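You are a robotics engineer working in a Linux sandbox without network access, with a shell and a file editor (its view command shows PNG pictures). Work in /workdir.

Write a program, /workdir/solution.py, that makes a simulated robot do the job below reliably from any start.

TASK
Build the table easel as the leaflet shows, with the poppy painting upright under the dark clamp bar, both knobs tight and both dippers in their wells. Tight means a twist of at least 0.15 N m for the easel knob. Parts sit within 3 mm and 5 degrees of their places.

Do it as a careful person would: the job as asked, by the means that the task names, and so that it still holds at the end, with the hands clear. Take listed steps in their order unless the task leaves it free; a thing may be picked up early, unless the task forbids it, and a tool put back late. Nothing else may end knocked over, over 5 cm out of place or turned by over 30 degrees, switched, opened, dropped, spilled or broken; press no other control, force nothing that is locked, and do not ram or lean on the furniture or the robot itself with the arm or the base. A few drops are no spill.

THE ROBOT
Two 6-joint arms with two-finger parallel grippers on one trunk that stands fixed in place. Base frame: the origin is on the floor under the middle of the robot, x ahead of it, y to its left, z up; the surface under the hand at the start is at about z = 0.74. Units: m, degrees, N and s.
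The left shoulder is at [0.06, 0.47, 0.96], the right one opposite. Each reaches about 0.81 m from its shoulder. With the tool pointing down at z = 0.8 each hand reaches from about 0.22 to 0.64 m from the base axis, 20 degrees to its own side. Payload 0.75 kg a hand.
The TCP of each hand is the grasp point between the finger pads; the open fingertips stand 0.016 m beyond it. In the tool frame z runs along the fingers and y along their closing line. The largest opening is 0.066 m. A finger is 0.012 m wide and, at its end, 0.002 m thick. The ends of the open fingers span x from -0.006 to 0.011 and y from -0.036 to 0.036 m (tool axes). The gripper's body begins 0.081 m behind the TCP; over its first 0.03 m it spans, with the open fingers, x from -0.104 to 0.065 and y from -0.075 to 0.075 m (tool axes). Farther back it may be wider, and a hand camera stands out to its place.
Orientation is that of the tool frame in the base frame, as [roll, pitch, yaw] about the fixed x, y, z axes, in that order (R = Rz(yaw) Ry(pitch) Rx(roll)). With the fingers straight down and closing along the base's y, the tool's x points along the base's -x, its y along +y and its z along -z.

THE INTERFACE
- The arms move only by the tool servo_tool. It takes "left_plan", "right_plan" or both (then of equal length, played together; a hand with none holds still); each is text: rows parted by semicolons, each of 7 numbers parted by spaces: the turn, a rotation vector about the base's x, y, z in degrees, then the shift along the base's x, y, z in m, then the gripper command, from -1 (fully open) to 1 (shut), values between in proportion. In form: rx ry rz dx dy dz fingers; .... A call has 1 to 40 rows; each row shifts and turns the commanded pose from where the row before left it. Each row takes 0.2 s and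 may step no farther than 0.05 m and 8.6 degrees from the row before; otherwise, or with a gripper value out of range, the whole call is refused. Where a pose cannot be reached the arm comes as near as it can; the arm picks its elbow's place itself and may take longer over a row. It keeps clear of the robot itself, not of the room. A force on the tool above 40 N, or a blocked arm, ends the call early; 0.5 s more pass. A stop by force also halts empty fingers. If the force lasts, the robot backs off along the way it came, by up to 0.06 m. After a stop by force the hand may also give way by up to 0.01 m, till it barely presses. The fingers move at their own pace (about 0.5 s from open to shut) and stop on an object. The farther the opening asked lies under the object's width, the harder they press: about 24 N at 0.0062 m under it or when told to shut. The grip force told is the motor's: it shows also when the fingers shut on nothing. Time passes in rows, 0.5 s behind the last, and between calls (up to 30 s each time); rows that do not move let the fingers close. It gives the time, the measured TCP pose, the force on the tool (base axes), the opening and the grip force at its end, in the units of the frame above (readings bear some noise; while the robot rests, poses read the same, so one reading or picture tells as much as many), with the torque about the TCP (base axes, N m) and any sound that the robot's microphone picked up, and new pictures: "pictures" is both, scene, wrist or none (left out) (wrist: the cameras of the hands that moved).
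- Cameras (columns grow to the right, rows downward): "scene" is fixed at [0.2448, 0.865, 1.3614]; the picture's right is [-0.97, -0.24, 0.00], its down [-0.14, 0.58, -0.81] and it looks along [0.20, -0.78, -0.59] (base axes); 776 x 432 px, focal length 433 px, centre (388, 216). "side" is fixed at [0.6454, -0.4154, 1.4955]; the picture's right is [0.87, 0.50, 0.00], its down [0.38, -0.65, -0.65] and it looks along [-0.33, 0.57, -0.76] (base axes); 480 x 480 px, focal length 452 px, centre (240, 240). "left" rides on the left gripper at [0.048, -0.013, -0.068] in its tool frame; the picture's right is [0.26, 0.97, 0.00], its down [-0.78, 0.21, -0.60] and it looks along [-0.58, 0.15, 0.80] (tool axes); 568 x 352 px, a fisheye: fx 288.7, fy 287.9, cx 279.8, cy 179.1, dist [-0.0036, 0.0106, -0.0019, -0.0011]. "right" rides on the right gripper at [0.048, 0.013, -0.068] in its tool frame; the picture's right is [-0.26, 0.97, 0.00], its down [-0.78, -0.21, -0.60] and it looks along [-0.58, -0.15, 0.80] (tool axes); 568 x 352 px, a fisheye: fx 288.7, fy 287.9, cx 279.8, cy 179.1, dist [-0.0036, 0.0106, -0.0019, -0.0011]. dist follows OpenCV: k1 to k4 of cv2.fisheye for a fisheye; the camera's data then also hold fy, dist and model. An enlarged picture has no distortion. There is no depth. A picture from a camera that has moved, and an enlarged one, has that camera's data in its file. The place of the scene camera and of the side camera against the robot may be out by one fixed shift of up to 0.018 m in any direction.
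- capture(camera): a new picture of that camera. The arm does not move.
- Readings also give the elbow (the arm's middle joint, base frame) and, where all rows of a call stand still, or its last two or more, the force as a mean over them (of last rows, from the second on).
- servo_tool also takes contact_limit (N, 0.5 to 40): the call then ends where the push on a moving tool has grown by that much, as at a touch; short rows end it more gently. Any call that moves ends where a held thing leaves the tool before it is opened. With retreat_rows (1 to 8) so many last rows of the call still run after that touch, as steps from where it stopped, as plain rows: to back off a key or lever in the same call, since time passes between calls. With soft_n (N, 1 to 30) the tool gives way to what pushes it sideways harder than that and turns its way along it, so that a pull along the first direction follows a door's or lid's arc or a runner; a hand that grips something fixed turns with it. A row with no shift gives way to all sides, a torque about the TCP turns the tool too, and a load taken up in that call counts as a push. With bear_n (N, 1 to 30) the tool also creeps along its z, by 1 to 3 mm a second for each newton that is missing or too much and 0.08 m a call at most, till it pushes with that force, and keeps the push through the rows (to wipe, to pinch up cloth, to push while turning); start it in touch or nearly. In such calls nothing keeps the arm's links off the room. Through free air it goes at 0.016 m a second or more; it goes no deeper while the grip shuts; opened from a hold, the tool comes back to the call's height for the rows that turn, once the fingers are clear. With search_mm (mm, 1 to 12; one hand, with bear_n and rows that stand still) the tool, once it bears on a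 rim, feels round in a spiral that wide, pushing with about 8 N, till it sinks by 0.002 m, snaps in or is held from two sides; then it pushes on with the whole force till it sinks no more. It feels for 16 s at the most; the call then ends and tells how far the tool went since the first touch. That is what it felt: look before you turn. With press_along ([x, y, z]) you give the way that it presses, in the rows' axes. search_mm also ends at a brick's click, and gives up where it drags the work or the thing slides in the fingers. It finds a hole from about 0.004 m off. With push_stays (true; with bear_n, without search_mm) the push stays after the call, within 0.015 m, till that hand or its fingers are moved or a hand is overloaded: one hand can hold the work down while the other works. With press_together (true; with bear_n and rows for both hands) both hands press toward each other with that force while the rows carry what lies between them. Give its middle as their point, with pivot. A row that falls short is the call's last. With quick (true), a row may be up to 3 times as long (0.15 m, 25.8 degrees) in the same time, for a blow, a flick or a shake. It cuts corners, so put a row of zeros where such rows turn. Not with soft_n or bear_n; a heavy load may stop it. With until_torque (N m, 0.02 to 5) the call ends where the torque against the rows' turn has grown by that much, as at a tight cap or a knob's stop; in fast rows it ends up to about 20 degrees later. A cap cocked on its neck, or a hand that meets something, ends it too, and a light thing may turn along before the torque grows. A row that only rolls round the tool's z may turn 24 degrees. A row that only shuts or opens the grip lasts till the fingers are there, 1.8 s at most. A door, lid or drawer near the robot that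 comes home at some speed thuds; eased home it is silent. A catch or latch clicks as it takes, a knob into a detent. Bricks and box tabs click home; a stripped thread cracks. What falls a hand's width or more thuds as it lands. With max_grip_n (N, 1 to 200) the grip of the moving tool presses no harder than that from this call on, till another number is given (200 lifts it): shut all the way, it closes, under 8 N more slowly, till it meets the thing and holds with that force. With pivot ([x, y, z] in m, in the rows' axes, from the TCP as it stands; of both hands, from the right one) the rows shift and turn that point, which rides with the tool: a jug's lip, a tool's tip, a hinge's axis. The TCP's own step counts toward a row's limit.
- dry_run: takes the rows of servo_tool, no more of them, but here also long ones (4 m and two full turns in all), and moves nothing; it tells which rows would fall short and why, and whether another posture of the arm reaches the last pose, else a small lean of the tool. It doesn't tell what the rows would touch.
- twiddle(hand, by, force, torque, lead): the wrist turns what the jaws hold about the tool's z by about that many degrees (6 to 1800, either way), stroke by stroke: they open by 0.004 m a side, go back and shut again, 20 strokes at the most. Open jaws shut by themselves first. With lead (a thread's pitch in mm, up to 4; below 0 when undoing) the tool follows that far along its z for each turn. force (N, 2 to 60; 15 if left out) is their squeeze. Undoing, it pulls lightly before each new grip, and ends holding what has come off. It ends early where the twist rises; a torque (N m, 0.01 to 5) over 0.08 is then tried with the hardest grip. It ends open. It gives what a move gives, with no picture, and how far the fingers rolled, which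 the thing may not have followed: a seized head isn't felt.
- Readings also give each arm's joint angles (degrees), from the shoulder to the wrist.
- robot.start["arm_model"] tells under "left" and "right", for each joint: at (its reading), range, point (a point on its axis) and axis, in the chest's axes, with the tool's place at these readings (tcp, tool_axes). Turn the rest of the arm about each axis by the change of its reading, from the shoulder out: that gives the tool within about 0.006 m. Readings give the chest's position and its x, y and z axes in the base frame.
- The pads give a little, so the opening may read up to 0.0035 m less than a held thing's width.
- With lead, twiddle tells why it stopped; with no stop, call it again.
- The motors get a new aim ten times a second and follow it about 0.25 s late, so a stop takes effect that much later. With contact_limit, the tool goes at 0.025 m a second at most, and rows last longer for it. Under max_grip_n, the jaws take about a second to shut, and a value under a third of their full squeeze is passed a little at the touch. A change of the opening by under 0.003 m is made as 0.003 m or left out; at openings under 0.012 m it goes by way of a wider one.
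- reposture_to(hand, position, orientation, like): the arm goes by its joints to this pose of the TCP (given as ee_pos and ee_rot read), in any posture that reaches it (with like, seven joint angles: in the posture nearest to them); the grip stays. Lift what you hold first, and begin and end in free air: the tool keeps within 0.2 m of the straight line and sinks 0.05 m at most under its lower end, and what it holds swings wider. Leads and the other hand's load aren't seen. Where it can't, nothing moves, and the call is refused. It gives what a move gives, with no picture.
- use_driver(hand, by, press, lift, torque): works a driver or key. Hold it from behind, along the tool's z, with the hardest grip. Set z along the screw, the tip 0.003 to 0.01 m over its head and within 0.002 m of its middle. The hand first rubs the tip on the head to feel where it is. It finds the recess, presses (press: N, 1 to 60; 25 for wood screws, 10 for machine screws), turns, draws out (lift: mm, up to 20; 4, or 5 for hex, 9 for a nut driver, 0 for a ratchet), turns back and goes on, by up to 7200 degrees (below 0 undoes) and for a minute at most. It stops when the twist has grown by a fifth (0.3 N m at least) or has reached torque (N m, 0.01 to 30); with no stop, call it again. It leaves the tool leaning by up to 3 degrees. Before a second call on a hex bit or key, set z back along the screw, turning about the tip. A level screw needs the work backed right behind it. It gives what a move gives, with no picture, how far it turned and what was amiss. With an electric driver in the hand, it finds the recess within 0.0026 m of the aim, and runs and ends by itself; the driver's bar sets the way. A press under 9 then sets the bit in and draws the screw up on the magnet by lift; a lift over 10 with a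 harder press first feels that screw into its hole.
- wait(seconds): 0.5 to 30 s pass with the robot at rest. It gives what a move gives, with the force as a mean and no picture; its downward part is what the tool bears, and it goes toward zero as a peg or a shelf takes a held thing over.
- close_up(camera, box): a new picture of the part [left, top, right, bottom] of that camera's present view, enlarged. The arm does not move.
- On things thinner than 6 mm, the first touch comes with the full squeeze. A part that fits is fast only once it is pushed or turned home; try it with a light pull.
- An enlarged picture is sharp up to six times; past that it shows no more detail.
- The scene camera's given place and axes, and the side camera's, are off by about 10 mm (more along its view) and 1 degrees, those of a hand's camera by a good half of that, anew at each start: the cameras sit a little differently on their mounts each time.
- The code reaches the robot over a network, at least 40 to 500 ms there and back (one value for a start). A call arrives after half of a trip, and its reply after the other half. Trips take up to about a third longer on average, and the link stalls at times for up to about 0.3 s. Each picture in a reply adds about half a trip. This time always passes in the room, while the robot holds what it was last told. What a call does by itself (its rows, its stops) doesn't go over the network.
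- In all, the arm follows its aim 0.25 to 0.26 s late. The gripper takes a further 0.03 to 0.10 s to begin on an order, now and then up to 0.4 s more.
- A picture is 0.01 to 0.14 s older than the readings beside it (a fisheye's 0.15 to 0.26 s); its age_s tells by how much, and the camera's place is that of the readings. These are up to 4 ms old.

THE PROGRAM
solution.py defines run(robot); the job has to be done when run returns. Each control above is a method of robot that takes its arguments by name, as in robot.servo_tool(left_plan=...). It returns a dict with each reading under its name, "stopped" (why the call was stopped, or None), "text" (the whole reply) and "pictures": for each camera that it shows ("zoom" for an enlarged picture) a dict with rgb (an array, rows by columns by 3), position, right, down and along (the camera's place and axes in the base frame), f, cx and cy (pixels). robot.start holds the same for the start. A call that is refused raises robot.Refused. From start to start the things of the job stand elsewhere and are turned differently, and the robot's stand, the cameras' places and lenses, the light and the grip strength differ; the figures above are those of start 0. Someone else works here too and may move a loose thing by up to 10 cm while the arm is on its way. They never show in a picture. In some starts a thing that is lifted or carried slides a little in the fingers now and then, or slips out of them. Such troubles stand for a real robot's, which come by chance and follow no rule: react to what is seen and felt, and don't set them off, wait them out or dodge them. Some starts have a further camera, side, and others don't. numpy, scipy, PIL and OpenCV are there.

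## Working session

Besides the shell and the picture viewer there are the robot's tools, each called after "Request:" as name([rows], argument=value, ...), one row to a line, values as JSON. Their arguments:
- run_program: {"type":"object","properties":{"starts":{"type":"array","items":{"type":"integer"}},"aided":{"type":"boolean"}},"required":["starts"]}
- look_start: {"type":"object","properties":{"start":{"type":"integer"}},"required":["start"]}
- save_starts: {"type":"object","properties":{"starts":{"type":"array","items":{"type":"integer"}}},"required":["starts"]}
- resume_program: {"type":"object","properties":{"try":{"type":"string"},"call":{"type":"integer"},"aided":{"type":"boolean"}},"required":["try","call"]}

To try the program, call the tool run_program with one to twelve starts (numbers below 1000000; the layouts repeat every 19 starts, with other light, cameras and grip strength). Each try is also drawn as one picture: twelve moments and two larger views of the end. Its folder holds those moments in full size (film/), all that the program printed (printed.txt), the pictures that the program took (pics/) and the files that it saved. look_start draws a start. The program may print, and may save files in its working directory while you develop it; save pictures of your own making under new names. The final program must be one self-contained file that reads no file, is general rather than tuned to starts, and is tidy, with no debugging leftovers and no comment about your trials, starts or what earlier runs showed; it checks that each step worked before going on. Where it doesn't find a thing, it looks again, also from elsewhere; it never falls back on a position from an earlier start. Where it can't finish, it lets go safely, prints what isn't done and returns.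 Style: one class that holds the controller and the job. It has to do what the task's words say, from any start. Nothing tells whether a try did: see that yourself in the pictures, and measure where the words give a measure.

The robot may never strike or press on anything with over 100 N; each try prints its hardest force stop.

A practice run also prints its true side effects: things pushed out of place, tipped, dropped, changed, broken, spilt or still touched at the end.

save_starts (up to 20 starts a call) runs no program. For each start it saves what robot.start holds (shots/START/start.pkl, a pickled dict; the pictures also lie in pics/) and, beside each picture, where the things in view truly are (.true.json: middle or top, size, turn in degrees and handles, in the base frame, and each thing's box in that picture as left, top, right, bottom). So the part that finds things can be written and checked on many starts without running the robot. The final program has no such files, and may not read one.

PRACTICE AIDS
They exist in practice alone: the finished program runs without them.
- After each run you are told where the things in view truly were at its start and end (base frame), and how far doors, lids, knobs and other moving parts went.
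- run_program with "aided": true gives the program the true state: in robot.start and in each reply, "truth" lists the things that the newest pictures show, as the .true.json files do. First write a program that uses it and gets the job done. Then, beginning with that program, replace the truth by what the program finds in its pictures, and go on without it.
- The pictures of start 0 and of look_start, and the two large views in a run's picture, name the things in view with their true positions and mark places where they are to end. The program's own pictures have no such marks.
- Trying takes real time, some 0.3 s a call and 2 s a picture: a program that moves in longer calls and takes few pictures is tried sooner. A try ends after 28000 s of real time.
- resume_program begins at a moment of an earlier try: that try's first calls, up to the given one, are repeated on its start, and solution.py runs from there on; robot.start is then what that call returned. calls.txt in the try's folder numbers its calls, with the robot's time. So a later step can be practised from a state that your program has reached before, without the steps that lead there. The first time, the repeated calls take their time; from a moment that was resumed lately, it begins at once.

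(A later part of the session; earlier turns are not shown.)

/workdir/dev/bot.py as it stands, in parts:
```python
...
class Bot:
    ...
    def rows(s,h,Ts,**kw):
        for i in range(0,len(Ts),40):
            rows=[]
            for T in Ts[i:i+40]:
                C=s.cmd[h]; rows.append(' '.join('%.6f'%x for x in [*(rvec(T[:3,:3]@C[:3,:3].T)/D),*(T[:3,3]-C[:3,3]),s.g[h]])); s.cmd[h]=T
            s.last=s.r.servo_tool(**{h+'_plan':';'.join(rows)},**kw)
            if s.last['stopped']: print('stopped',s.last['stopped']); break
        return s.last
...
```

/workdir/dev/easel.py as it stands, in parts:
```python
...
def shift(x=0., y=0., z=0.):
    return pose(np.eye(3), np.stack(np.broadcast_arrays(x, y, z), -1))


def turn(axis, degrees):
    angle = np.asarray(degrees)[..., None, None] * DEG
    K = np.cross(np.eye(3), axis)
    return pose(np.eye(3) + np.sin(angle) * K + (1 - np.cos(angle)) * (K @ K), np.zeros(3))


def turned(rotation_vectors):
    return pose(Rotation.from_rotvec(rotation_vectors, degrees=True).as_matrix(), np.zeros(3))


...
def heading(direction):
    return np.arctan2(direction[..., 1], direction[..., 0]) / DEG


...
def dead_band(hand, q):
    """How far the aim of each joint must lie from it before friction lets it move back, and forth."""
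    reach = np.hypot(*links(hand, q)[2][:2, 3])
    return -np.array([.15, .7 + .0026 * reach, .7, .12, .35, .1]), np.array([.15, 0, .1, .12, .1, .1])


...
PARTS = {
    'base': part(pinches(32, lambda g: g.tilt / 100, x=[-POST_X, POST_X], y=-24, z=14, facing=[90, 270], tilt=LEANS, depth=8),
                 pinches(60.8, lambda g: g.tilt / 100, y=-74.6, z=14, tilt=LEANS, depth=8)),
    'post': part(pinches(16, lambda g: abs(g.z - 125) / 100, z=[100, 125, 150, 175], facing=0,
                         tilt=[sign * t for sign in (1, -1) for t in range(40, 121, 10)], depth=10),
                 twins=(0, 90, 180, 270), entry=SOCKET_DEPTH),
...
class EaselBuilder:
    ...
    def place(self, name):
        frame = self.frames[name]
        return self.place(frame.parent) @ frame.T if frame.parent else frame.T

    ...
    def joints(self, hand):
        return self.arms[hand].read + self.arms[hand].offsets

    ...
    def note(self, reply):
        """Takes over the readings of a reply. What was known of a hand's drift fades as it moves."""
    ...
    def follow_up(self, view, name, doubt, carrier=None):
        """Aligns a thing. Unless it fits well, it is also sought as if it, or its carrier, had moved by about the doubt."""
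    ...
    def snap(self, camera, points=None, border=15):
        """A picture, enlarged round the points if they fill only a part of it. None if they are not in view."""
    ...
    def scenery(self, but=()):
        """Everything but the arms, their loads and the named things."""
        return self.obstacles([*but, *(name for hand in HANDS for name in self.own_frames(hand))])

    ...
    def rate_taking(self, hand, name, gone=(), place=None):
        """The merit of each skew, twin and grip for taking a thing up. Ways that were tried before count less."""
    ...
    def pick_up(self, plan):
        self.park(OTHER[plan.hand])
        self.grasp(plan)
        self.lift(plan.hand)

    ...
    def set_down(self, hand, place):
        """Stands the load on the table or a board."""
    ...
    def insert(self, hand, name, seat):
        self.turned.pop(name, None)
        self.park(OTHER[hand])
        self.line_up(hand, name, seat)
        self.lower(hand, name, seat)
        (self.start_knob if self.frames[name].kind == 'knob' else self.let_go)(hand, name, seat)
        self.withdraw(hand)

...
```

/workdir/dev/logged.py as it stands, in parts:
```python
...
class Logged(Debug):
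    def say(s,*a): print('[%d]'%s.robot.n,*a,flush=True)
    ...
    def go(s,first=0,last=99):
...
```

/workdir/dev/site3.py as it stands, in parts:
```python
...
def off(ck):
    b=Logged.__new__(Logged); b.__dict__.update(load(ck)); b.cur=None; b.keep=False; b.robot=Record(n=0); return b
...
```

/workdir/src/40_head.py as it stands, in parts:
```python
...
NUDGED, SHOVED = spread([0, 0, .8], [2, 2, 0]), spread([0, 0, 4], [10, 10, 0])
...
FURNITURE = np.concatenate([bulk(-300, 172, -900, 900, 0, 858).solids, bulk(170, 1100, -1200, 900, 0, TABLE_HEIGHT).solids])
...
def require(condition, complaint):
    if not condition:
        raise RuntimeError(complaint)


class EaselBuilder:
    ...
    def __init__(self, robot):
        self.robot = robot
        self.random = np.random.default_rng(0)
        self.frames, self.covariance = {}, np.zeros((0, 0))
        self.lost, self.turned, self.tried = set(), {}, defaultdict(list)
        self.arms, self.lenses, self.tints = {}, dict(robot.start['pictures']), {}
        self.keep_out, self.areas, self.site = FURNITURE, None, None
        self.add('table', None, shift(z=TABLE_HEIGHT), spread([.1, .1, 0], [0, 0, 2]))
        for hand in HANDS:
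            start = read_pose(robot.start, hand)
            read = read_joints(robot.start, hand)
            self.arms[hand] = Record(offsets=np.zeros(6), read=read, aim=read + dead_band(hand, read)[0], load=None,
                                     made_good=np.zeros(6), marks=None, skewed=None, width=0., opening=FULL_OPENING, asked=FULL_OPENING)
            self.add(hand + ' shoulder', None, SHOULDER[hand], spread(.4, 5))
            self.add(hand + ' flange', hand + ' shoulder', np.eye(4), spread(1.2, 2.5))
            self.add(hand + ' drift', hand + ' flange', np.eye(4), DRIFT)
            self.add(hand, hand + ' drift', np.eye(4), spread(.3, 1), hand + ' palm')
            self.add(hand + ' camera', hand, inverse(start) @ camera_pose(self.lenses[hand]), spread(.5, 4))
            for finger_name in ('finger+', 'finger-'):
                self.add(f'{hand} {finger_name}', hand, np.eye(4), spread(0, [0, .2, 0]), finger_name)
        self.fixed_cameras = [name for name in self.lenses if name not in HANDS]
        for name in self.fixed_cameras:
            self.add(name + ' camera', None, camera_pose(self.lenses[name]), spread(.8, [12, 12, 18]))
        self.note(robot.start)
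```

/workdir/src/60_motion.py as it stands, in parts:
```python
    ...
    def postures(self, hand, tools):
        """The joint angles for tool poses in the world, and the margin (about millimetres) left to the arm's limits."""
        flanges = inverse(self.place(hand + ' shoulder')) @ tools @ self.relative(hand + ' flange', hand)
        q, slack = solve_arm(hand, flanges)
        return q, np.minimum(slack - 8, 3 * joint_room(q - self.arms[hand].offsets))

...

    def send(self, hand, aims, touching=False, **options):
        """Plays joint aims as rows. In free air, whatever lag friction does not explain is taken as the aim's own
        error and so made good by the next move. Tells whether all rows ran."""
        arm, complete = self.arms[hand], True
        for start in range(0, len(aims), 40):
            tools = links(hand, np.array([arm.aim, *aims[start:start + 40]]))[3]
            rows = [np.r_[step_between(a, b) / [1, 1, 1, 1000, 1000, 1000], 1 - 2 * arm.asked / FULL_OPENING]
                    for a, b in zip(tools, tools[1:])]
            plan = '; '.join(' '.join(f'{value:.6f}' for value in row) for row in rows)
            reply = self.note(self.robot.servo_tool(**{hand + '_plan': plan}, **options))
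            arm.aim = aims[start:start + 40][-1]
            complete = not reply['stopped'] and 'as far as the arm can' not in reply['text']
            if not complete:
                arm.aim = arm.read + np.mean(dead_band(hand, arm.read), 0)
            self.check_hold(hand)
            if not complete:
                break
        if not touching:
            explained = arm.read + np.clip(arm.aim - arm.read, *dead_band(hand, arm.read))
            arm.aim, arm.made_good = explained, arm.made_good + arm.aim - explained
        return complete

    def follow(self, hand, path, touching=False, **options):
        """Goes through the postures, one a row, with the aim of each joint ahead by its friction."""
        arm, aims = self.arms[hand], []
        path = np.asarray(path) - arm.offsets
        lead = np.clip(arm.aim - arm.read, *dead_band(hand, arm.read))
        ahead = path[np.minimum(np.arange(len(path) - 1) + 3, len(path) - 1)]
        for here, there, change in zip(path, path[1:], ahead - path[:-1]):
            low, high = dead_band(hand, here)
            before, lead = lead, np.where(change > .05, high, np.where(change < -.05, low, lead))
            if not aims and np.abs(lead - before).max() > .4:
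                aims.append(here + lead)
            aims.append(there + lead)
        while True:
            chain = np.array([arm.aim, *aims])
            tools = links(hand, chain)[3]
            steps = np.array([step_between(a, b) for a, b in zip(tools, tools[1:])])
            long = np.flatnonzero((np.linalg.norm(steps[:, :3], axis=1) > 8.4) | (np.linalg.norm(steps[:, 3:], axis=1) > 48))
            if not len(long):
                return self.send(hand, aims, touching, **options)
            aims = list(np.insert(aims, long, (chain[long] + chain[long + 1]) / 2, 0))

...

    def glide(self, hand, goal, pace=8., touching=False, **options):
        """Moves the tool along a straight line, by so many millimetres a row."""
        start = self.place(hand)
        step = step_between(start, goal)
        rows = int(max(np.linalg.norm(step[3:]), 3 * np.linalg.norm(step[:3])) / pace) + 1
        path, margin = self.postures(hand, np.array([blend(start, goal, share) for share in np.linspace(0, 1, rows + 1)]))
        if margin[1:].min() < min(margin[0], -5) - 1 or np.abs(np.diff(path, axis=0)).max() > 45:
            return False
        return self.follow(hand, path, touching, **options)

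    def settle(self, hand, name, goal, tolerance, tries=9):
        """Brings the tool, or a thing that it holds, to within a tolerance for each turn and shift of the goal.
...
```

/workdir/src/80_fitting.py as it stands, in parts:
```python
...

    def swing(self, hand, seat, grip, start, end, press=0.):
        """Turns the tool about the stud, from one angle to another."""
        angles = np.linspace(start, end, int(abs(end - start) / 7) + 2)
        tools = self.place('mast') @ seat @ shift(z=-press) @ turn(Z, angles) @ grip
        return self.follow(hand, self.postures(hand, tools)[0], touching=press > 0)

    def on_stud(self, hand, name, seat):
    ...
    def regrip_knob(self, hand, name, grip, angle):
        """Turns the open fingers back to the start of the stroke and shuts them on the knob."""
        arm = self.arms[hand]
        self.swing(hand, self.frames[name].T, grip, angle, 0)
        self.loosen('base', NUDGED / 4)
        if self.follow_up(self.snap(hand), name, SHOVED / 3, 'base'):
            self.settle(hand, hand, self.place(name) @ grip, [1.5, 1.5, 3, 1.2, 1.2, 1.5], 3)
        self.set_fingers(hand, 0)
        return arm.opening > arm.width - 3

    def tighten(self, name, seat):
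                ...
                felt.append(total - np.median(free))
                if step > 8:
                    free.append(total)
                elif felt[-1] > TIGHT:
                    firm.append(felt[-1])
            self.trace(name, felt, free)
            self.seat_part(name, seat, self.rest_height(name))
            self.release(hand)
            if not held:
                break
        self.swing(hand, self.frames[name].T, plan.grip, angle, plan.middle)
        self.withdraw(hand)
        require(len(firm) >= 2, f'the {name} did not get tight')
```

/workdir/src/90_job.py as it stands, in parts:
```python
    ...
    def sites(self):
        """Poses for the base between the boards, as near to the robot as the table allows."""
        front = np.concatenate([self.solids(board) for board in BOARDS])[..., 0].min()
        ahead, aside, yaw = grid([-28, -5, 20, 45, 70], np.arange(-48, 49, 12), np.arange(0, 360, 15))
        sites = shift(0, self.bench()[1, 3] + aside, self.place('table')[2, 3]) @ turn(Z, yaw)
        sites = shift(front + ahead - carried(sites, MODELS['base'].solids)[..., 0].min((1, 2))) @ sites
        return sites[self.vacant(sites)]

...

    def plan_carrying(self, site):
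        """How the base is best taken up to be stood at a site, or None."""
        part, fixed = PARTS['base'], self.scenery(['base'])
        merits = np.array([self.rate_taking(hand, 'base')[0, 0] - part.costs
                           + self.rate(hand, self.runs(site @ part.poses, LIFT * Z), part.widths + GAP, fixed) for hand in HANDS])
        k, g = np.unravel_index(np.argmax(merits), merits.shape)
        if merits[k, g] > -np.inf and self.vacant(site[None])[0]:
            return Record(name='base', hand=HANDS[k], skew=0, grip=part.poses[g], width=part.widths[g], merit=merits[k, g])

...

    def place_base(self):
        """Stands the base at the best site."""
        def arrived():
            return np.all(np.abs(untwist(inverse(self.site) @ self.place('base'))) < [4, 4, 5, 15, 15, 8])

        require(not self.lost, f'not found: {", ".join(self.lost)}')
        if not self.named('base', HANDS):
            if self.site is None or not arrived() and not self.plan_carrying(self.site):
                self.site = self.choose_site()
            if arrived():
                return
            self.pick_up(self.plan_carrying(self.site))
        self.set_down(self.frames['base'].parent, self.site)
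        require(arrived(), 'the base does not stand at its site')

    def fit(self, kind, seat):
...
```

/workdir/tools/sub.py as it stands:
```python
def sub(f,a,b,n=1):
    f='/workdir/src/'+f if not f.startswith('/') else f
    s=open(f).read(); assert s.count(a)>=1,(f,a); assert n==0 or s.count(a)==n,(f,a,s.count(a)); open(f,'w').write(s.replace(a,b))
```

```bash
cd /workdir && ls runs | tail -12 && cat solution.py && grep -v '^$' runs/040*/printed.txt | cut -c1-220 | head -80
```

```text
033_start51
033_start52
033_start54
033_start55
033_start56
034_start54
035_start54
036_start54
037_start54
038_start54
039_start54
040_start50
import sys; sys.path.insert(0,'/workdir/dev')
from logged import *
class L(Logged):
    def send(s,hand,aims,*a,**k):
        A=s.arms[hand]; r=super().send(hand,aims,*a,**k)
        s.say('    send',hand,len(aims),a,'z %.1f'%s.place('base')[2,3],'tool',s.place(hand)[:3,3].round(1),'q',A.read.round(1),'lag',(aims[-1]-A.read).round(1),'band',np.array(dead_band(hand,A.read))[:,:3].round(1).tolist(),s.reply[hand+'_force']); return r
def run(robot):
    b=L(robot,'/workdir/runs/033_start50/ck_s4.pk'); b.site=shift(370,-57,b.place('table')[2,3])@turn(Z,75); b.go(5,5)
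[54] STEP 5 standing the base
[54] pick base right skew 0 merit 2.47 [ -3. -75.  22.] [ 0. -0. -1.]
[55]     send right 2 () z 739.7 tool [ 339.7 -448.1 1175.6] q [  4.4 -24.4  93.9   3.   91.3  -0.5] lag [ 0.1 -1.2  0.1 -0.1 -0.4  0.1] band [[-0.2, -1.3, -0.7], [0.2, 0.0, 0.1]] [4.4, 0.8, 4.3]
[56]     send right 27 (False,) z 739.7 tool [337.8 -46.8 809.8] q [ 56.7  40.7  77.1   2.9  62.5 -29.8] lag [-0.2 -0.3 -0.5 -0.  -0.5 -0.6] band [[-0.2, -2.0, -0.7], [0.2, 0.0, 0.1]] [-3.3, -5.1, 2.7]
[59]     send right 7 (False,) z 740.1 tool [338.9 -47.6 780.2] q [ 56.4  43.6  77.8   2.4  59.1 -30.5] lag [-0.3 -0.3  0.2 -0.  -0.7  0.3] band [[-0.2, -2.0, -0.7], [0.2, 0.0, 0.1]] [0.9, 0.9, 1.6]
[60]     send right 2 (False,) z 740.1 tool [340.  -49.2 778.7] q [ 56.2  43.6  78.1   2.6  58.7 -30.5] lag [-0.1 -2.3 -0.1  0.  -0.3  0.5] band [[-0.2, -2.0, -0.7], [0.2, 0.0, 0.1]] [2.9, 5.0, -1.5]
[63]     send right 5 (False,) z 740.1 tool [340.6 -46.9 761.9] q [ 56.4  45.4  78.2   2.1  56.2 -29.5] lag [ 0.1  0.1 -0.2  0.1 -0.2 -0.4] band [[-0.2, -2.0, -0.7], [0.2, 0.0, 0.1]] [-0.3, -0.2, 2.7]
[64]     send right 2 () z 740.1 tool [340.7 -47.  761.7] q [ 56.4  45.4  78.2   2.1  56.2 -29.5] lag [ 0.1 -0.  -0.2  0.1 -0.2 -0.1] band [[-0.2, -2.0, -0.7], [0.2, 0.0, 0.1]] [-2.2, -3.5, 6.7]
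[66]   closed [-0.2  0.  -0.3  0.3 -0.   0.1] [-0.1 -0.3 -0.2  0.2 -0.1 -0. ] 60.8 marks 83
[67]     send right 13 (False,) z 772.4 tool [337.2 -49.6 794.8] q [ 56.5  42.   77.5   2.3  61.6 -29.3] lag [-0.  -3.3 -0.8 -0.1  0.1 -0.3] band [[-0.2, -2.0, -0.7], [0.2, 0.0, 0.1]] [0.1, 0.1, -7.7]
[69]   load kept [-0.1 -0.3 -0.2  0.2 -0.1 -0. ] blur 1.6 60.8
[69] set down [370. -57. 740.] 75
[71]     send right 49 (False,) z 792.1 tool [443.7 -78.2 813. ] q [ 45.6  50.2  57.9   2.1  74.3 151.1] lag [-0.2 -2.1  5.3  0.3 -5.9 -0.1] band [[-0.2, -2.1, -0.7], [0.2, 0.0, 0.1]] [0.5, 1.6, -0.8]
[73]   load kept [-0.1 -0.3 -0.2  0.2 -0.1 -0. ] blur 1.7 60.8
[74]     send right 9 (False,) z 740.6 tool [437.8 -83.7 761.3] q [ 45.5  53.   63.    2.4  66.3 150.8] lag [-0.1 -1.8  1.1  0.2 -1.8 -0.1] band [[-0.2, -2.1, -0.7], [0.2, 0.0, 0.1]] [-0.1, -1.0, 16.6]
[75]     send right 3 (False,) z 740.1 tool [437.5 -83.7 761.2] q [ 45.5  52.2  64.5   2.6  64.6 150.8] lag [-0.1 -3.2 -0.5 -0.  -0.1  0. ] band [[-0.2, -2.1, -0.7], [0.2, 0.0, 0.1]] [0.8, -0.2, 9.0]
[76]     send right 3 (False,) z 740.7 tool [438.1 -82.  762.2] q [ 45.6  52.1  64.5   2.4  64.3 150.6] lag [ 0.1 -3.1 -1.2 -0.1  0.7  0.3] band [[-0.2, -2.1, -0.7], [0.2, 0.0, 0.1]] [-1.9, -3.6, -4.0]
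[77]     send right 1 (True,) z 740.8 tool [439.5 -79.7 762.5] q [ 45.7  52.5  63.8   2.3  64.4 150.7] lag [-0.  -2.4  0.5  0.1 -0.5 -0. ] band [[-0.2, -2.1, -0.7], [0.2, 0.0, 0.1]] [-8.2, -6.8, 0.3]
[77]       settle base False 4 made good 18.2 [  0.2   0.6   0.3  -1.4   1.8 -11. ]
[78]     send right 3 (True,) z 739.5 tool [440.4 -79.6 761. ] q [ 45.6  52.9  63.3   2.5  64.6 150.6] lag [-0.2 -0.   0.9  0.1 -1.9  0.4] band [[-0.2, -2.1, -0.7], [0.2, 0.0, 0.1]] [-15.3, -16.6, 24.1]
[79]     send right 2 () z 739.7 tool [440.5 -79.5 755.9] q [ 45.6  53.5  63.    2.5  64.3 151.8] lag [-0.2 -0.7  1.1  0.1 -1.5 -0.8] band [[-0.2, -2.1, -0.7], [0.2, 0.0, 0.1]] [-6.1, -4.7, 22.1]
[80]     send right 10 (False,) z 739.7 tool [437.6 -82.2 786.9] q [ 45.6  51.1  61.3   2.7  70.4 151.8] lag [-0.1 -4.4 -0.1 -0.1 -0.2 -0.2] band [[-0.2, -2.1, -0.7], [0.2, 0.0, 0.1]] [0.9, 1.1, -3.5]
== s5 call 82 t=158 cpu=1
ALL DONE
[83]     send right 26 (False,) z 739.9 tool [ 341.1 -443.6 1178.3] q [  4.9 -23.4  92.5   2.9  92.8  -0. ] lag [-0.4 -2.8  3.3 -0.3 -2.7 -0.5] band [[-0.2, -1.3, -0.7], [0.2, 0.0, 0.1]] [4.6, 1.2, 3.9]
```

```bash
cd /workdir && head -3 runs/040_start50/calls.txt; grep -n '== s4' runs/033_start50/printed.txt; cat > solution.py <<'EOF'
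import sys; sys.path.insert(0,'/workdir/dev')
from logged import *
class L(Logged):
    def send(s,hand,aims,*a,**k):
        A=s.arms[hand]; r=super().send(hand,aims,*a,**k)
        s.say('    send',hand,len(aims),a,'z %.1f'%s.place('base')[2,3],'tool',s.place(hand)[:3,3].round(1),'q',A.read.round(1),'lag',(aims[-1]-A.read).round(1),s.reply[hand+'_force'])
        if len(aims)>20:
            print(s.reply['text'][:600]); print(np.array(aims[-12:]).round(1))
            for _ in range(3):
                s.note(s.robot.wait(seconds=.5)); s.say('       waited',A.read.round(1))
        return r
def run(robot):
    b=L(robot,'/workdir/runs/033_start50/ck_s4.pk'); b.site=shift(370,-57,b.place('table')[2,3])@turn(Z,75); b.go(5,5)
EOF
```

```text
1 1.0 s servo_tool
2 2.1 s wait
3 2.4 s capture
25:== s4 call 54 t=112 cpu=82
```

Request:
resume_program(try="033_start50", call=54)

```text
start 50: the program ran to its end; ended at 175 s after 39 calls; force stops 1, the hardest at 40 N; side effects: none; picture: runs/041_start50/film.png
truly, at the start (base frame, m): easel base middle [0.409, -0.049, 0.773], turned -93.0 degrees; easel post middle [0.409, 0.295, 0.773], turned -89.0 degrees; water dipper middle [0.29, -0.26, 0.769], turned -90.0 degrees; easel post middle [0.409, 0.245, 0.773], turned -89.0 degrees; water dipper middle [0.281, -0.389, 0.769], turned -167.0 degrees; easel ledge middle [0.363, -0.305, 0.776], turned -90.0 degrees; poppy painting middle [0.54, -0.305, 0.824], turned -90.0 degrees; easel clamp bar middle [0.459, -0.297, 0.771], turned -63.0 degrees; easel head rail middle [0.41, 0.185, 0.772], turned 1.0 degrees; easel knob middle [0.395, 0.103, 0.758], turned 30.0 degrees; easel knob middle [0.521, 0.118, 0.758], turned -89.0 degrees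; easel parts board middle [0.405, -0.305, 0.759], turned -90.0 degrees; easel parts board middle [0.409, 0.205, 0.752], turned -89.0 degrees; red painting shirt middle [0.562, -0.587, 0.762], its own corners (two of the hem, then the upper outer ends) [[0.542, -0.629, 0.741], [0.576, -0.594, 0.762], [0.495, -0.671, 0.743], [0.636, -0.619, 0.741]], the middle of its top edge [0.484, -0.487, 0.744], 24% lying open; easel leaflet middle [0.721, -0.104, 0.873], turned -82.0 degrees
truly, at the end (base frame, m): easel base middle [0.362, -0.054, 0.773], turned 75.0 degrees; easel post middle [0.409, 0.295, 0.773], turned -89.0 degrees; water dipper middle [0.29, -0.26, 0.769], turned -90.0 degrees; easel post middle [0.409, 0.245, 0.773], turned -89.0 degrees; water dipper middle [0.281, -0.389, 0.769], turned -167.0 degrees; easel ledge middle [0.363, -0.305, 0.776], turned -90.0 degrees; poppy painting middle [0.54, -0.305, 0.824], turned -90.0 degrees; easel clamp bar middle [0.459, -0.297, 0.771], turned -63.0 degrees; easel head rail middle [0.41, 0.185, 0.772], turned 1.0 degrees; easel knob middle [0.395, 0.103, 0.758], turned 30.0 degrees; easel knob middle [0.521, 0.118, 0.758], turned -89.0 degrees
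 stop); the commanded pose is now the measured one []
[86]     send right 2 () z 739.7 tool [441.3 -79.3 756.2] q [ 45.7  53.4  63.3   2.1  64.  150.8] lag [-0.2 -0.5  0.9  0.4 -1.5 -0.2] [5.3, 5.1, 6.1]
[87]     send right 10 (False,) z 739.7 tool [440.4 -80.2 799.1] q [ 45.7  49.4  62.2   2.1  69.7 151. ] lag [ 0.  -2.9 -0.6  0.   0.1 -0.2] [-0.4, 0.4, -3.4]
== s5 call 89 t=166 cpu=1
ALL DONE
[90]     send right 25 (False,) z 739.8 tool [ 341.1 -442.5 1177.9] q [  4.9 -23.6  92.8   3.   92.4   0.2] lag [-0.4 -2.6  3.1 -0.1 -2.4 -0.7] [5.0, 0.5, 4.3]
time_s: 171.4
left_ee_pos: [0.3291, 0.453, 1.1789]
left_ee_rot: [178.5, 18.4, 176.9]
left_force: [-0.5, -0.2, -0.1]
left_ft_torque: [0.02, 0.01, -0.04]
left_gripper_width: 0.066
left_grasp_force: 0.0
left_joint angles: [5.2, -24.9, 0.0, 93.1, -2.1, 93.4, 1.9]
left_elbow: [-0.0121, 0.4769, 1.257]
right_ee_pos: [0.3364, -0.4359, 1.1762]
right_ee_rot: [177.0, 18.4, -175.2]
right_force: [5.0, 0.5, 4.3]
right_ft_torque: [0.04, -0.15, 0.01]
right_gripper_width: 0.066
right_grasp_force: 0.1
right_joint angles: [4.9, -23.5, 0.0, 92.7, 3.0, 92.4, 0.2]
right_elbow: [-0.005, -0.4759, 1.2588]
right joints
[[ 24.1   8.7  79.8   2.5  80.4  71.7]
 [ 21.9   4.8  81.6   2.6  81.5  63.8]
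 [ 19.7   1.   83.3   2.6  82.5  55.8]
 [ 17.6  -2.8  85.1   2.6  83.6  47.9]
 [ 15.4  -6.7  86.9   2.7  84.6  40. ]
 [ 13.3 -10.5  88.6   2.7  85.7  32.1]
 [ 11.1 -14.3  90.4   2.7  86.7  24.1]
 [  9.  -18.1  92.1   2.8  87.8  16.2]
 [  6.8 -22.   93.9   2.8  88.8   8.3]
 [  5.3 -24.7  95.2   2.8  89.6   2.6]
 [  4.4 -26.2  95.9   2.8  90.   -0.5]
 [  4.4 -26.2  95.9   2.8  90.   -0.5]]
[91]        waited [  4.9 -23.6  92.8   3.   92.4   0.2]
[92]        waited [  4.9 -23.6  92.9   3.   92.4   0.1]
[93]        waited [  4.8 -23.7  92.9   3.   92.4   0.1]
```

```bash
cd /workdir && grep -v '^$' runs/041*/printed.txt | grep -v '^left_\|^right_\|^time' | cut -c1-220 | head -75
```

```text
[54] STEP 5 standing the base
[54] pick base right skew 0 merit 2.47 [ -3. -75.  22.] [ 0. -0. -1.]
[55]     send right 2 () z 739.7 tool [ 339.7 -448.1 1175.6] q [  4.4 -24.4  93.9   3.   91.3  -0.5] lag [ 0.1 -1.2  0.1 -0.1 -0.4  0.1] [4.4, 0.8, 4.3]
[56]     send right 27 (False,) z 739.7 tool [337.8 -46.8 809.8] q [ 56.7  40.7  77.1   2.9  62.5 -29.8] lag [-0.2 -0.3 -0.5 -0.  -0.5 -0.6] [-3.3, -5.1, 2.7]
right joints a
[[ 35.3  14.   83.4   2.9  73.8 -18.2]
 [ 37.8  17.1  82.6   2.9  72.4 -19.7]
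 [ 40.4  20.3  81.8   2.9  71.  -21.2]
 [ 42.9  23.5  80.9   2.9  69.5 -22.6]
 [ 45.5  26.7  80.1   2.9  68.1 -24.1]
 [ 48.1  29.9  79.3   2.9  66.7 -25.6]
 [ 50.6  33.1  78.5   2.9  65.3 -27. ]
 [ 53.2  36.3  77.7   2.9  63.8 -28.5]
 [ 55.3  39.   77.    2.9  62.6 -29.7]
 [ 56.3  40.2  76.7   2.9  62.1 -30.3]
 [ 56.4  40.4  76.6   2.9  62.  -30.4]
 [ 56.4  40.4  76.6   2.9  62.  -30.4]]
[57]        waited [ 56.7  40.7  77.1   2.9  62.4 -29.8]
[58]        waited [ 56.7  40.8  77.    2.9  62.4 -29.8]
[59]        waited [ 56.7  40.8  77.    2.9  62.4 -29.8]
[62]     send right 7 (False,) z 740.1 tool [339.1 -47.6 779.9] q [ 56.4  43.5  77.9   2.5  58.9 -30.5] lag [-0.3 -0.2  0.1 -0.1 -0.4  0.3] [0.7, 1.0, 2.8]
[63]     send right 2 (False,) z 740.1 tool [340.5 -49.5 779. ] q [ 56.2  43.5  78.2   2.3  58.7 -30.5] lag [-0.1 -2.2 -0.1  0.  -0.3  0.5] [2.1, 3.3, -2.6]
[64]     send right 2 (False,) z 740.1 tool [341.4 -46.9 781. ] q [ 56.2  43.5  77.8   2.4  58.7 -30. ] lag [ 0.2 -2.2 -0.6  0.2 -0.2 -0. ] [-0.6, 1.0, -2.3]
[67]     send right 5 (False,) z 740.3 tool [340.6 -48.1 761.6] q [ 56.3  45.3  78.4   2.2  56.3 -29.9] lag [ 0.1  0.2 -0.3  0.  -0.1  0.1] [-1.6, -3.3, 2.2]
[68]     send right 2 () z 740.3 tool [340.5 -48.2 761.1] q [ 56.3  45.4  78.3   2.2  56.4 -29.9] lag [ 0.1 -0.1 -0.2 -0.  -0.3  0.1] [-5.3, -7.5, 2.5]
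[70]   closed [-0.1 -0.1  0.1 -1.3 -0.4 -0.3] [ 0.2 -0.5  0.1 -1.4 -0.1 -0.6] 60.8 marks 83
[71]     send right 13 (False,) z 771.8 tool [337.3 -50.8 793.7] q [ 56.4  42.2  77.5   2.3  61.9 -29.7] lag [ 0.  -3.4 -0.7 -0.1  0.  -0.2] [0.2, 0.5, -8.6]
[73]   load kept [ 0.2 -0.5  0.1 -1.4 -0.1 -0.6] blur 1.5 60.8
[73] set down [370. -57. 740.] 75
[75]     send right 49 (False,) z 789.9 tool [442.1 -77.6 810.2] q [ 45.8  49.8  59.1   2.2  73.1 151. ] lag [-0.2 -1.7  4.2  0.2 -5.1 -0.2] [1.8, 1.5, -0.7]
right join
[[ 46.8  43.6  61.4   2.4  74.4 130.2]
 [ 46.5  43.8  61.    2.4  74.5 135.2]
 [ 46.2  43.9  60.6   2.4  74.7 140.1]
 [ 45.9  44.1  60.2   2.4  74.9 145.1]
 [ 45.6  44.3  59.8   2.4  74.6 150.1]
 [ 45.5  44.3  60.6   2.4  74.6 150.8]
 [ 45.5  44.8  60.9   2.4  73.9 150.8]
 [ 45.5  45.3  61.3   2.4  72.9 150.8]
 [ 45.5  46.2  61.9   2.4  71.3 150.8]
 [ 45.5  47.6  62.9   2.4  69.1 150.8]
 [ 45.5  48.2  63.3   2.4  68.1 150.8]
 [ 45.5  48.2  63.3   2.4  68.1 150.8]]
[76]        waited [ 45.7  49.9  59.1   2.2  73.1 151. ]
[77]        waited [ 45.7  49.9  59.2   2.2  73.1 151. ]
[78]        waited [ 45.7  49.9  59.2   2.2  73.1 151. ]
[80]   load kept [ 0.2 -0.5  0.1 -1.4 -0.1 -0.6] blur 1.7 60.8
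[81]     send right 9 (False,) z 740.4 tool [440.5 -80.3 761.1] q [ 45.7  53.2  62.6   2.2  65.6 151.1] lag [-0.1 -1.9  1.4  0.3 -1.4 -0.5] [3.5, 3.3, 12.1]
[82]     send right 3 (False,) z 740.2 tool [440.3 -80.4 761.1] q [ 45.6  52.5  64.    2.5  64.  150.9] lag [ 0.1 -3.4  0.  -0.   0.1 -0.3] [9.4, 7.9, 1.6]
[83]     send right 4 (False,) z 741.5 tool [440.8 -79.2 762.9] q [ 45.8  52.4  63.8   2.1  64.2 150.8] lag [ 0.1 -3.3 -0.5  0.2  0.4 -0.2] [3.3, 3.4, -7.0]
[84]     send right 1 (True,) z 741.9 tool [440.9 -78.8 763.4] q [ 45.8  52.4  63.6   1.9  64.3 150.8] lag [ 0.  -2.1  0.2  0.3 -0.4 -0.1] [-5.8, -7.0, -2.0]
[84]       settle base False 4 made good 17.1 [-0.   0.7  0.2 -1.7  0.5 -9.8]
[85]     send right 4 (True,) z 739.6 tool [441.  -79.8 760.7] q [ 45.7  53.   63.1   2.   64.8 151.1] lag [-0.2 -0.1  1.   0.5 -2.3 -0.5] [-7.1, -8.2, 22.5]
  !! call 86 servo_tool stopped in row 1 (right hand): the force on the tool passed its limit at 40 N (the readings are from after the stop); the commanded pose is now the measured one []
[86]     send right 2 () z 739.7 tool [441.3 -79.3 756.2] q [ 45.7  53.4  63.3   2.1  64.  150.8] lag [-0.2 -0.5  0.9  0.4 -1.5 -0.2] [5.3, 5.1, 6.1]
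[87]     send right 10 (False,) z 739.7 tool [440.4 -80.2 799.1] q [ 45.7  49.4  62.2   2.1  69.7 151. ] lag [ 0.  -2.9 -0.6  0.   0.1 -0.2] [-0.4, 0.4, -3.4]
== s5 call 89 t=166 cpu=1
ALL DONE
[90]     send right 25 (False,) z 739.8 tool [ 341.1 -442.5 1177.9] q [  4.9 -23.6  92.8   3.   92.4   0.2] lag [-0.4 -2.6  3.1 -0.1 -2.4 -0.7] [5.0, 0.5, 4.3]
right joints
[[ 24.1   8.7  79.8   2.5  80.4  71.7]
 [ 21.9   4.8  81.6   2.6  81.5  63.8]
 [ 19.7   1.   83.3   2.6  82.5  55.8]
 [ 17.6  -2.8  85.1   2.6  83.6  47.9]
 [ 15.4  -6.7  86.9   2.7  84.6  40. ]
 [ 13.3 -10.5  88.6   2.7  85.7  32.1]
 [ 11.1 -14.3  90.4   2.7  86.7  24.1]
 [  9.  -18.1  92.1   2.8  87.8  16.2]
 [  6.8 -22.   93.9   2.8  88.8   8.3]
 [  5.3 -24.7  95.2   2.8  89.6   2.6]
 [  4.4 -26.2  95.9   2.8  90.   -0.5]
 [  4.4 -26.2  95.9   2.8  90.   -0.5]]
[91]        waited [  4.9 -23.6  92.8   3.   92.4   0.2]
[92]        waited [  4.9 -23.6  92.9   3.   92.4   0.1]
[93]        waited [  4.8 -23.7  92.9   3.   92.4   0.1]
```

```bash
cd /workdir && grep -v '^$' runs/033_start44/printed.txt | grep -n 'site\|base\|!!\|Setback\|STEP' | cut -c1-200 | head -60; for k in 42 45 46 47 48 50 51 52 54 55 56; do echo $k $(grep -h '\] site\|pick base' runs/033_start$k/printed.txt | sed 's/\[[-0-9., ]*\] cpu.*//' | cut -c1-80); done
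```

```text
1:[0] STEP 0 finding the parts
16:[54] things base 525 18 773 -100 | left board 504 267 753 -88 | right board 490 -247 760 -96 | painting 624 -261 823 -96 | ledge 448 -243 775 -96 | clamp bar 549 -277 769 87 | post 1 491 357 773 2 
18:[54] STEP 1 clearing the dipper 1 away
20:[54] STEP 2 clearing the dipper 2 away
22:[54] STEP 3 clearing the knob 1 away
24:[54] STEP 4 clearing the knob 2 away
26:[54] STEP 5 standing the base
27:[54] site [454.  22.] 0 [-59.4, -27.0, -27.5, -27.6, -10.3, -10.8, -12.9, -13.4, -12.9, -13.9, -27.9, -20.2, -10.9, -12.4, -12.1] cpu 128
28:[54] pick base left skew 0 merit 1.50 [-75. -27.  22.] [ 0. -0. -1.]
34:  !! call 75 servo_tool stopped in row 7 (left hand): the force on the tool passed its limit at 40 N (the readings are from after the stop); the commanded pose is now the measured one []
35:  !! call 77 servo_tool stopped in row 15 (left hand): the force on the tool passed its limit at 40 N (the readings are from after the stop); the commanded pose is now the measured one []
37:Setback: the left arm found no clear way
41:  !! call 92 servo_tool stopped in row 8 (left hand): the force on the tool passed its limit at 40 N (the readings are from after the stop); the commanded pose is now the measured one []
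42:  !! call 94 servo_tool stopped in row 12 (left hand): the force on the tool passed its limit at 40 N (the readings are from after the stop); the commanded pose is now the measured one []
44:Setback: the left arm found no clear way
48:  !! call 109 servo_tool stopped in row 8 (left hand): the force on the tool passed its limit at 40 N (the readings are from after the stop); the commanded pose is now the measured one []
49:  !! call 111 servo_tool stopped in row 12 (left hand): the force on the tool passed its limit at 40 N (the readings are from after the stop); the commanded pose is now the measured one []
51:Setback: the left arm found no clear way
56:[131]       settle base False 3 made good 10.6 [  1.    0.1   0.2  -2.1   2.6 -10.6]
58:[136] STEP 6 fitting the post
82:[195] STEP 7 fitting the post
105:[247] STEP 8 fitting the ledge
139:[332] STEP 9 fitting the painting
162:[453] STEP 10 fitting the clamp bar
195:[544] STEP 11 fitting the head rail
216:[600] STEP 12 fitting the knob
255:[861] STEP 13 fitting the knob
277:Setback: the knob 1 did not get tight
283:[994] search ['base', 'left board']
294:[1024]    found base 0.37  [431.  58. 774.] up [0. 0. 1.] yaw -19 10
304:[1098] STEP 14 fitting the dipper
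322:Setback: the dipper 2 caught on its way down
339:[1209] STEP 15 fitting the dipper
42 [54] site [363. -37.] 90 [54] pick base right skew 0 merit 1.11 [ 75. -20. 21.] [-0. -0.17 -0.98]
45 [97] site [370. 0.] 90 [97] pick base left skew 0 merit 2.46 [ 75. -18. 20.] [-0. -0.34 -0.94]
46 [83] site [357. 54.] 45 [83] pick base left skew 0 merit 2.56 [-75. -27. 22.] [ 0. -0. -1.] [124] pick base left skew 0 merit 2.43 [-75. -27. 22.] [ 0. -0. -1.]
47 [67] site [444. 109.] 0 [67] pick base left skew 0 merit 2.79 [-75. -27. 22.] [ 0. -0. -1.]
48 [68] site [448. -47.] 15 [68] pick base right skew 0 merit 2.47 [ -3. -75. 22.] [ 0. -0. -1.]
50 [54] site [370. -57.] 75 [54] pick base right skew 0 merit 2.47 [ -3. -75. 22.] [ 0. -0. -1.]
51 [55] site [449. 38.] 0 [55] pick base left skew 0 merit 2.21 [-75. -27. 22.] [ 0. -0. -1.]
52 [54] site [442. 59.] 0 [54] pick base left skew 0 merit 2.08 [-75. -28. 21.] [ 0. 0.17 -0.98]
54 [54] site [456. -21.] 0 [54] pick base right skew 0 merit 1.67 [ 75. -25. 22.] [-0. 0.5 -0.87]
55 [54] site [441. -23.] 75 [54] pick base right skew 0 merit 2.31 [-75. -20. 21.] [-0. -0.17 -0.98]
56 [55] site [301. 192.] -90 [55] pick base left skew 0 merit 2.71 [-75. -21. 22.] [-0. 0. -1.]
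```

```bash
cd /workdir && cp -r src src_bak_041 && python3 - <<'EOF'
import sys; sys.path.insert(0,'tools')
from sub import sub
# lag after a move
sub('60_motion.py','''    def send(self, hand, aims, touching=False, **options):
        """Plays joint aims as rows. In free air, whatever lag friction does not explain is taken as the aim's own
        error and so made good by the next move. Tells whether all rows ran."""''','''    def send(self, hand, aims, touching=False, gone=np.zeros(6)):
        """Plays joint aims as rows; gone is how far each joint goes since it last turned. In free air, whatever lag friction
        does not explain is taken as the aim's own error and so made good by the next move. Tells whether all rows ran."""''')
sub('60_motion.py',"self.robot.servo_tool(**{hand + '_plan': plan}, **options))","self.robot.servo_tool(**{hand + '_plan': plan}))")
sub('60_motion.py','''            explained = arm.read + np.clip(arm.aim - arm.read, *dead_band(hand, arm.read))
''','''            sliding = np.where(complete & (np.abs(gone) > .6), np.copysign(np.inf, gone), 0)
            explained = arm.read + np.clip(arm.aim - arm.read + sliding, *dead_band(hand, arm.read))
''')
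sub('60_motion.py','''    def follow(self, hand, path, touching=False, **options):''','''    def follow(self, hand, path, touching=False):''')
sub('60_motion.py','''        arm, aims = self.arms[hand], []
        path = np''','''        arm, aims, gone = self.arms[hand], [], np.zeros(6)
        path = np''')
sub('60_motion.py','''            aims.append(there + lead)
''','''            aims.append(there + lead)
            gone = np.where((there - here) * gone < 0, 0, gone) + there - here
''')
sub('60_motion.py',"return self.send(hand, aims, touching, **options)","return self.send(hand, aims, touching, gone)")
sub('60_motion.py',"def glide(self, hand, goal, pace=8., touching=False, **options):","def glide(self, hand, goal, pace=8., touching=False):")
sub('60_motion.py',"return self.follow(hand, path, touching, **options)","return self.follow(hand, path, touching)")
# knob swings
sub('80_fitting.py','''    def swing(self, hand, seat, grip, start, end, press=0.):
        """Turns the tool about the stud, from one angle to another."""
        angles = np.linspace(start, end, int(abs(end - start) / 7) + 2)
        tools = self.place('mast') @ seat @ shift(z=-press) @ turn(Z, angles) @ grip
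        return self.follow(hand, self.postures(hand, tools)[0], touching=press > 0)
''','''    def swing(self, hand, seat, grip, start, end, press=-5.):
        """Turns the tool about the stud, from one angle to another. Unless it presses, it first rises clear of the head rail."""
        angles = np.linspace(start, end, int(abs(end - start) / 7) + 2)
        path = self.postures(hand, self.place('mast') @ seat @ shift(z=-press) @ turn(Z, angles) @ grip)[0]
        return self.follow(hand, path if press > 0 else [self.joints(hand), path[0], *path], touching=press > 0)
''')
sub('80_fitting.py','''        if self.follow_up(self.snap(hand), name, SHOVED / 3, 'base'):
            self.settle(hand, hand, self.place(name) @ grip, [1.5, 1.5, 3, 1.2, 1.2, 1.5], 3)
''','''        self.follow_up(self.snap(hand), name, SHOVED / 3, 'base')
        self.settle(hand, hand, self.place(name) @ grip, [1.5, 1.5, 3, 1.2, 1.2, 1.5], 4)
''')
sub('80_fitting.py','''            if not held:
                break
        self.swing(hand, self.frames[name].T, plan.grip, angle, plan.middle)
''','''            if not held:
                break
        else:
            self.swing(hand, self.frames[name].T, plan.grip, angle, plan.middle)
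''')
# stop-over
sub('90_job.py','''    def plan_carrying(self, site):
        """How the base is best taken up to be stood at a site, or None."""
        part, fixed = PARTS['base'], self.scenery(['base'])
        merits = np.array([self.rate_taking(hand, 'base')[0, 0] - part.costs
''','''    def plan_carrying(self, site, start=None):
        """How the base is best taken up to be stood at a site, or None."""
        part, fixed = PARTS['base'], self.scenery(['base'])
        merits = np.array([self.rate_taking(hand, 'base', place=start)[0, 0] - part.costs
''')
sub('90_job.py','''    def place_base(self):''','''    def next_stop(self):
        """The site or, where the arm would have to stretch, a place on the way from which the grip can be changed."""
        best, chosen = self.plan_carrying(self.site).merit + .4, self.site
        for stop in self.random.permutation(self.sites())[:80 * (best < 2.4)]:
            legs = self.plan_carrying(stop), self.plan_carrying(self.site, stop)
            merit = min(leg.merit if leg else 0 for leg in legs)
            best, chosen = (merit, stop) if merit > best else (best, chosen)
        return chosen

    def place_base(self):''')
sub('90_job.py','''            self.pick_up(self.plan_carrying(self.site))
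        self.set_down(self.frames['base'].parent, self.site)
        require(arrived(), 'the base does not stand at its site')
''','''            self.stop = self.next_stop()
            self.pick_up(self.plan_carrying(self.stop))
        self.set_down(self.frames['base'].parent, self.stop)
        if self.stop is not self.site:
            self.place_base()
        require(arrived(), 'the base does not stand at its site')
''')
sub('40_head.py',"self.keep_out, self.areas, self.site = FURNITURE, None, None","self.keep_out, self.areas, self.site, self.stop = FURNITURE, None, None, None")
EOF
grep -n "options" src/*.py; tools/build.sh; python3 tools/lint.py; cat dev/aid.py | head -70; cat dev/site3.py
```

```text
no attr trace 1969
lines 2141 longest 146
import pickle,sys,time,os,glob
os.environ.setdefault('OMP_NUM_THREADS','1'); os.environ.setdefault('OPENBLAS_NUM_THREADS','1')
from easel import *
np.set_printoptions(suppress=True,precision=2,linewidth=200)
cv2.setNumThreads(1)
def load(f): return pickle.load(open(f,'rb'))
def truth_poses(truth):
    out={};n={}
    for t in truth:
        m=t['name']
        if 'centre' not in t or 'size' not in t: continue
        c=np.array(t['centre'])*1000; fl=lambda z,*o: shift(c[0],c[1],z)@turn(Z,t.get('yaw',0))@shift(*o)
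        if 'base' in m: k,T='base',fl(740)
        elif 'board' in m: k,T=('right board' if t['size'][2]>.03 else 'left board'),fl(740)
        elif 'post' in m: k,T='post',fl(c[2])@turn(X,-90)@shift(z=-130)
        elif 'head' in m: k,T='head rail',fl(c[2]-7)
        elif 'ledge' in m: k,T='ledge',fl(c[2]-11,0,7,0)
        elif 'clamp' in m: k,T='clamp bar',fl(c[2])@turn(X,-t['tilt'])@shift(0,4,-6.3)
        elif 'knob' in m: k,T='knob',fl(c[2]-9)
        elif 'dipper' in m: k,T='dipper',fl(c[2]-20)
        elif 'poppy' in m: k,T='painting',fl(c[2]-75)
        else: continue
        n[k]=n.get(k,0)+1
        out[k+(' %d'%n[k] if k in('post','knob','dipper') else '')]=(k,T)
    return out
def seed_truth(b,truth,noise=0):
    for name,(k,T) in truth_poses(truth).items():
        d=spread([0,0,2],[5,5,0]) if 'board' in k or k=='base' else spread([2,1,1],[4,.3,4],(0,0,130)) [[1,0,2,3,4,5]][:,[1,0,2,3,4,5]]*0+spread([.2,1.5,.3],[4,.3,4],(0,0,130)) if k=='post' else spread([6 if k=='clamp bar' else .5,.3,2],[4,4,.4+2*(k=='clamp bar')])
        if noise: T=T@twist(b.random.multivariate_normal(np.zeros(6),d)*noise)
        b.add(name,'table',inverse(b.place('table'))@T,d,k)
def draw(b,v,names,scale=1.):
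    im=cv2.resize(cv2.cvtColor(v.picture['rgb'],cv2.COLOR_RGB2BGR),None,fx=scale,fy=scale,interpolation=cv2.INTER_CUBIC)
    for n in names:
        l=b.outline_in(v,n)
        if not len(l.uv): continue
        off,st=edges_across(v.tones,l,4); hit=(st*np.exp(-.5*(off/np.maximum(.25*l.scale,.8)[:,None])**2)).max(1)>.2
        for u,h in zip(l.uv,hit): cv2.circle(im,tuple(int(x) for x in (u*scale-.5)*16),20,(0,220,0) if h else (0,0,255),-1,cv2.LINE_AA,4)
    return im
sys.path.insert(0,'/workdir/tools')
from montage import montage
COL=[(255,0,0),(0,160,0),(0,0,255),(200,0,200),(0,160,200),(0,0,0)]
def plot(series,xl,yl,w=250,h=220,title='',gx=1,gy=.5,lines=False):
    im=np.full((h,w,3),255,np.uint8); f=lambda x,y:(int((x-xl[0])/(xl[1]-xl[0])*w),int(h-(y-yl[0])/(yl[1]-yl[0])*h))
    for x in np.arange(np.ceil(xl[0]/gx),xl[1]/gx)*gx: cv2.line(im,f(x,yl[0]),f(x,yl[1]),(220,)*3 if x else (150,)*3)
    for y in np.arange(np.ceil(yl[0]/gy),yl[1]/gy)*gy: cv2.line(im,f(xl[0],y),f(xl[1],y),(220,)*3 if y else (150,)*3)
    for k,(xs,ys) in enumerate(series):
        p=[f(x,y) for x,y in zip(xs,ys)]
        for a in p: cv2.circle(im,a,2,COL[k%6],-1)
        if lines and p: cv2.polylines(im,[np.array(p)],False,COL[k%6])
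    cv2.putText(im,title,(3,12),0,.4,(0,0,0)); cv2.rectangle(im,(0,0),(w-1,h-1),(0,0,0)); return im
class Counter:
    def __init__(s,robot,n=0): s.r=robot; s.n=n; s.start=robot.start; s.Refused=robot.Refused
    def __getattr__(s,k):
        f=getattr(s.r,k)
        def g(**kw):
            r=f(**kw); s.n+=1
            odd=[l for l in r['text'].split('\n') if (':' not in l[:22] and 'joints allow' not in l and 'hardest press' not in l or 'as far as' in l or 'sound' in l or 'hear' in l) and k in('servo_tool','wait')]
            if r.get('stopped') or 'as far as' in r['text'] or 'leant' in r['text'] or any(w in r['text'] for w in('thud','crack','click','sound')): print('  !! call',s.n,k,r.get('stopped'),[l for l in odd if l!=r.get('stopped')])
            return r
        return g
class Debug(EaselBuilder):
    keep=True
    def __init__(s,robot,ckpt=None):
        if ckpt:
            s.__dict__.update(load(ckpt)); s.robot=Counter(robot,s.calls); s.note(robot.start)
            for a in s.arms.values(): a.marks=getattr(a,'marks',None); a.skewed=getattr(a,'skewed',None); a.made_good=np.zeros(6)
        else: super().__init__(Counter(robot))
        s.cur=None
    def checkpoint(s,tag):
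        s.flush(); s.calls=s.robot.n; d={k:v for k,v in s.__dict__.items() if k not in('robot','reply','cur','record')}
from logged import *
def off(ck):
    b=Logged.__new__(Logged); b.__dict__.update(load(ck)); b.cur=None; b.keep=False; b.robot=Record(n=0); return b
def detail(b,site):
    out=[]; pf=b.plan_fetch; ps=b.plan_strokes
    def f(names,seat):
        t=time.time(); p=pf(names,seat); out.append('%s %s(%.0fs)'%(names[0][:2],'%s%.1f'%(p.hand[0],p.merit) if p else 'NONE',time.time()-t)); return p
    def g(name,seat):
        p=ps(name,seat); out.append('[%s]'%('%s%d'%(p.hand[0],p.stroke) if p else 'NONE')); return p
    b.plan_fetch=f; b.plan_strokes=g; b.rehearsing=True; b.merits=[]; m=b.rehearse(site,-999); del b.plan_fetch,b.plan_strokes
    print(site[:2,3].round(),'%4.0f %.1f'%(heading(site[:3,0]),m),' '.join(out),flush=True)
if __name__=='__main__':
    b=off(sys.argv[1]); S=b.sites(); m=b.rate_sites(S); print(len(S)); tried=[]
    for i in np.argsort(-m):
        if len(tried)<int(sys.argv[2]) and all(np.linalg.norm(step_between(S[i],o))>20 for o in tried):
            tried.append(S[i]); print('%.1f'%m[i],bool(b.plan_carrying(S[i])),end=' '); detail(b,S[i])
```

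```bash
cd /workdir/dev && cat > p2.py <<'EOF'
from site3 import *
for k,(x,y,a) in {44:(454,22,0),42:(363,-37,90),54:(456,-21,0)}.items():
    b=off('/workdir/runs/033_start%d/ck_s4.pk'%k); b.site=shift(x,y,b.place('table')[2,3])@turn(Z,a)
    t=time.time(); s=b.next_stop(); print(k,b.place('base')[:2,3].round(),heading(b.place('base')[:3,0]).round(),b.plan_carrying(b.site).merit,s[:2,3].round(),heading(s[:3,0]),b.plan_carrying(s).merit,s is b.site or b.plan_carrying(b.site,s).merit,time.time()-t)
EOF
python3 p2.py; cd ..; cat > solution.py <<'EOF'
import sys; sys.path.insert(0,'/workdir/dev')
from logged import *
class L(Logged):
    def send(s,hand,aims,*a,**k):
        A=s.arms[hand]; r=super().send(hand,aims,*a,**k)
        s.say('    send',hand,len(aims),a[:1],'z %.1f'%s.place('base')[2,3],'tool',s.place(hand)[:3,3].round(1),'q',A.read.round(1),'lag',(aims[-1]-A.read).round(1),s.reply[hand+'_force'])
        return r
def run(robot):
    b=L(robot,'/workdir/runs/033_start50/ck_s4.pk'); b.site=shift(370,-57,b.place('table')[2,3])@turn(Z,75); b.go(5,5)
EOF
```

```text
44 [525.  18.] -100.0 1.505392040394056 [415.  22.] -75.00000000000003 2.361464383747857 2.5391690679576255 4.4869301319122314
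42 [482.   4.] -95.0 1.1010073373557314 [373. -13.] -14.999999999999995 2.659882231627638 2.7559706704423608 5.477596998214722
54 [593. -57.] -91.0 1.6647491572534814 [493. -33.] -90.00000000000001 2.2027223313366027 2.3728338694049476 3.6801133155822754
```

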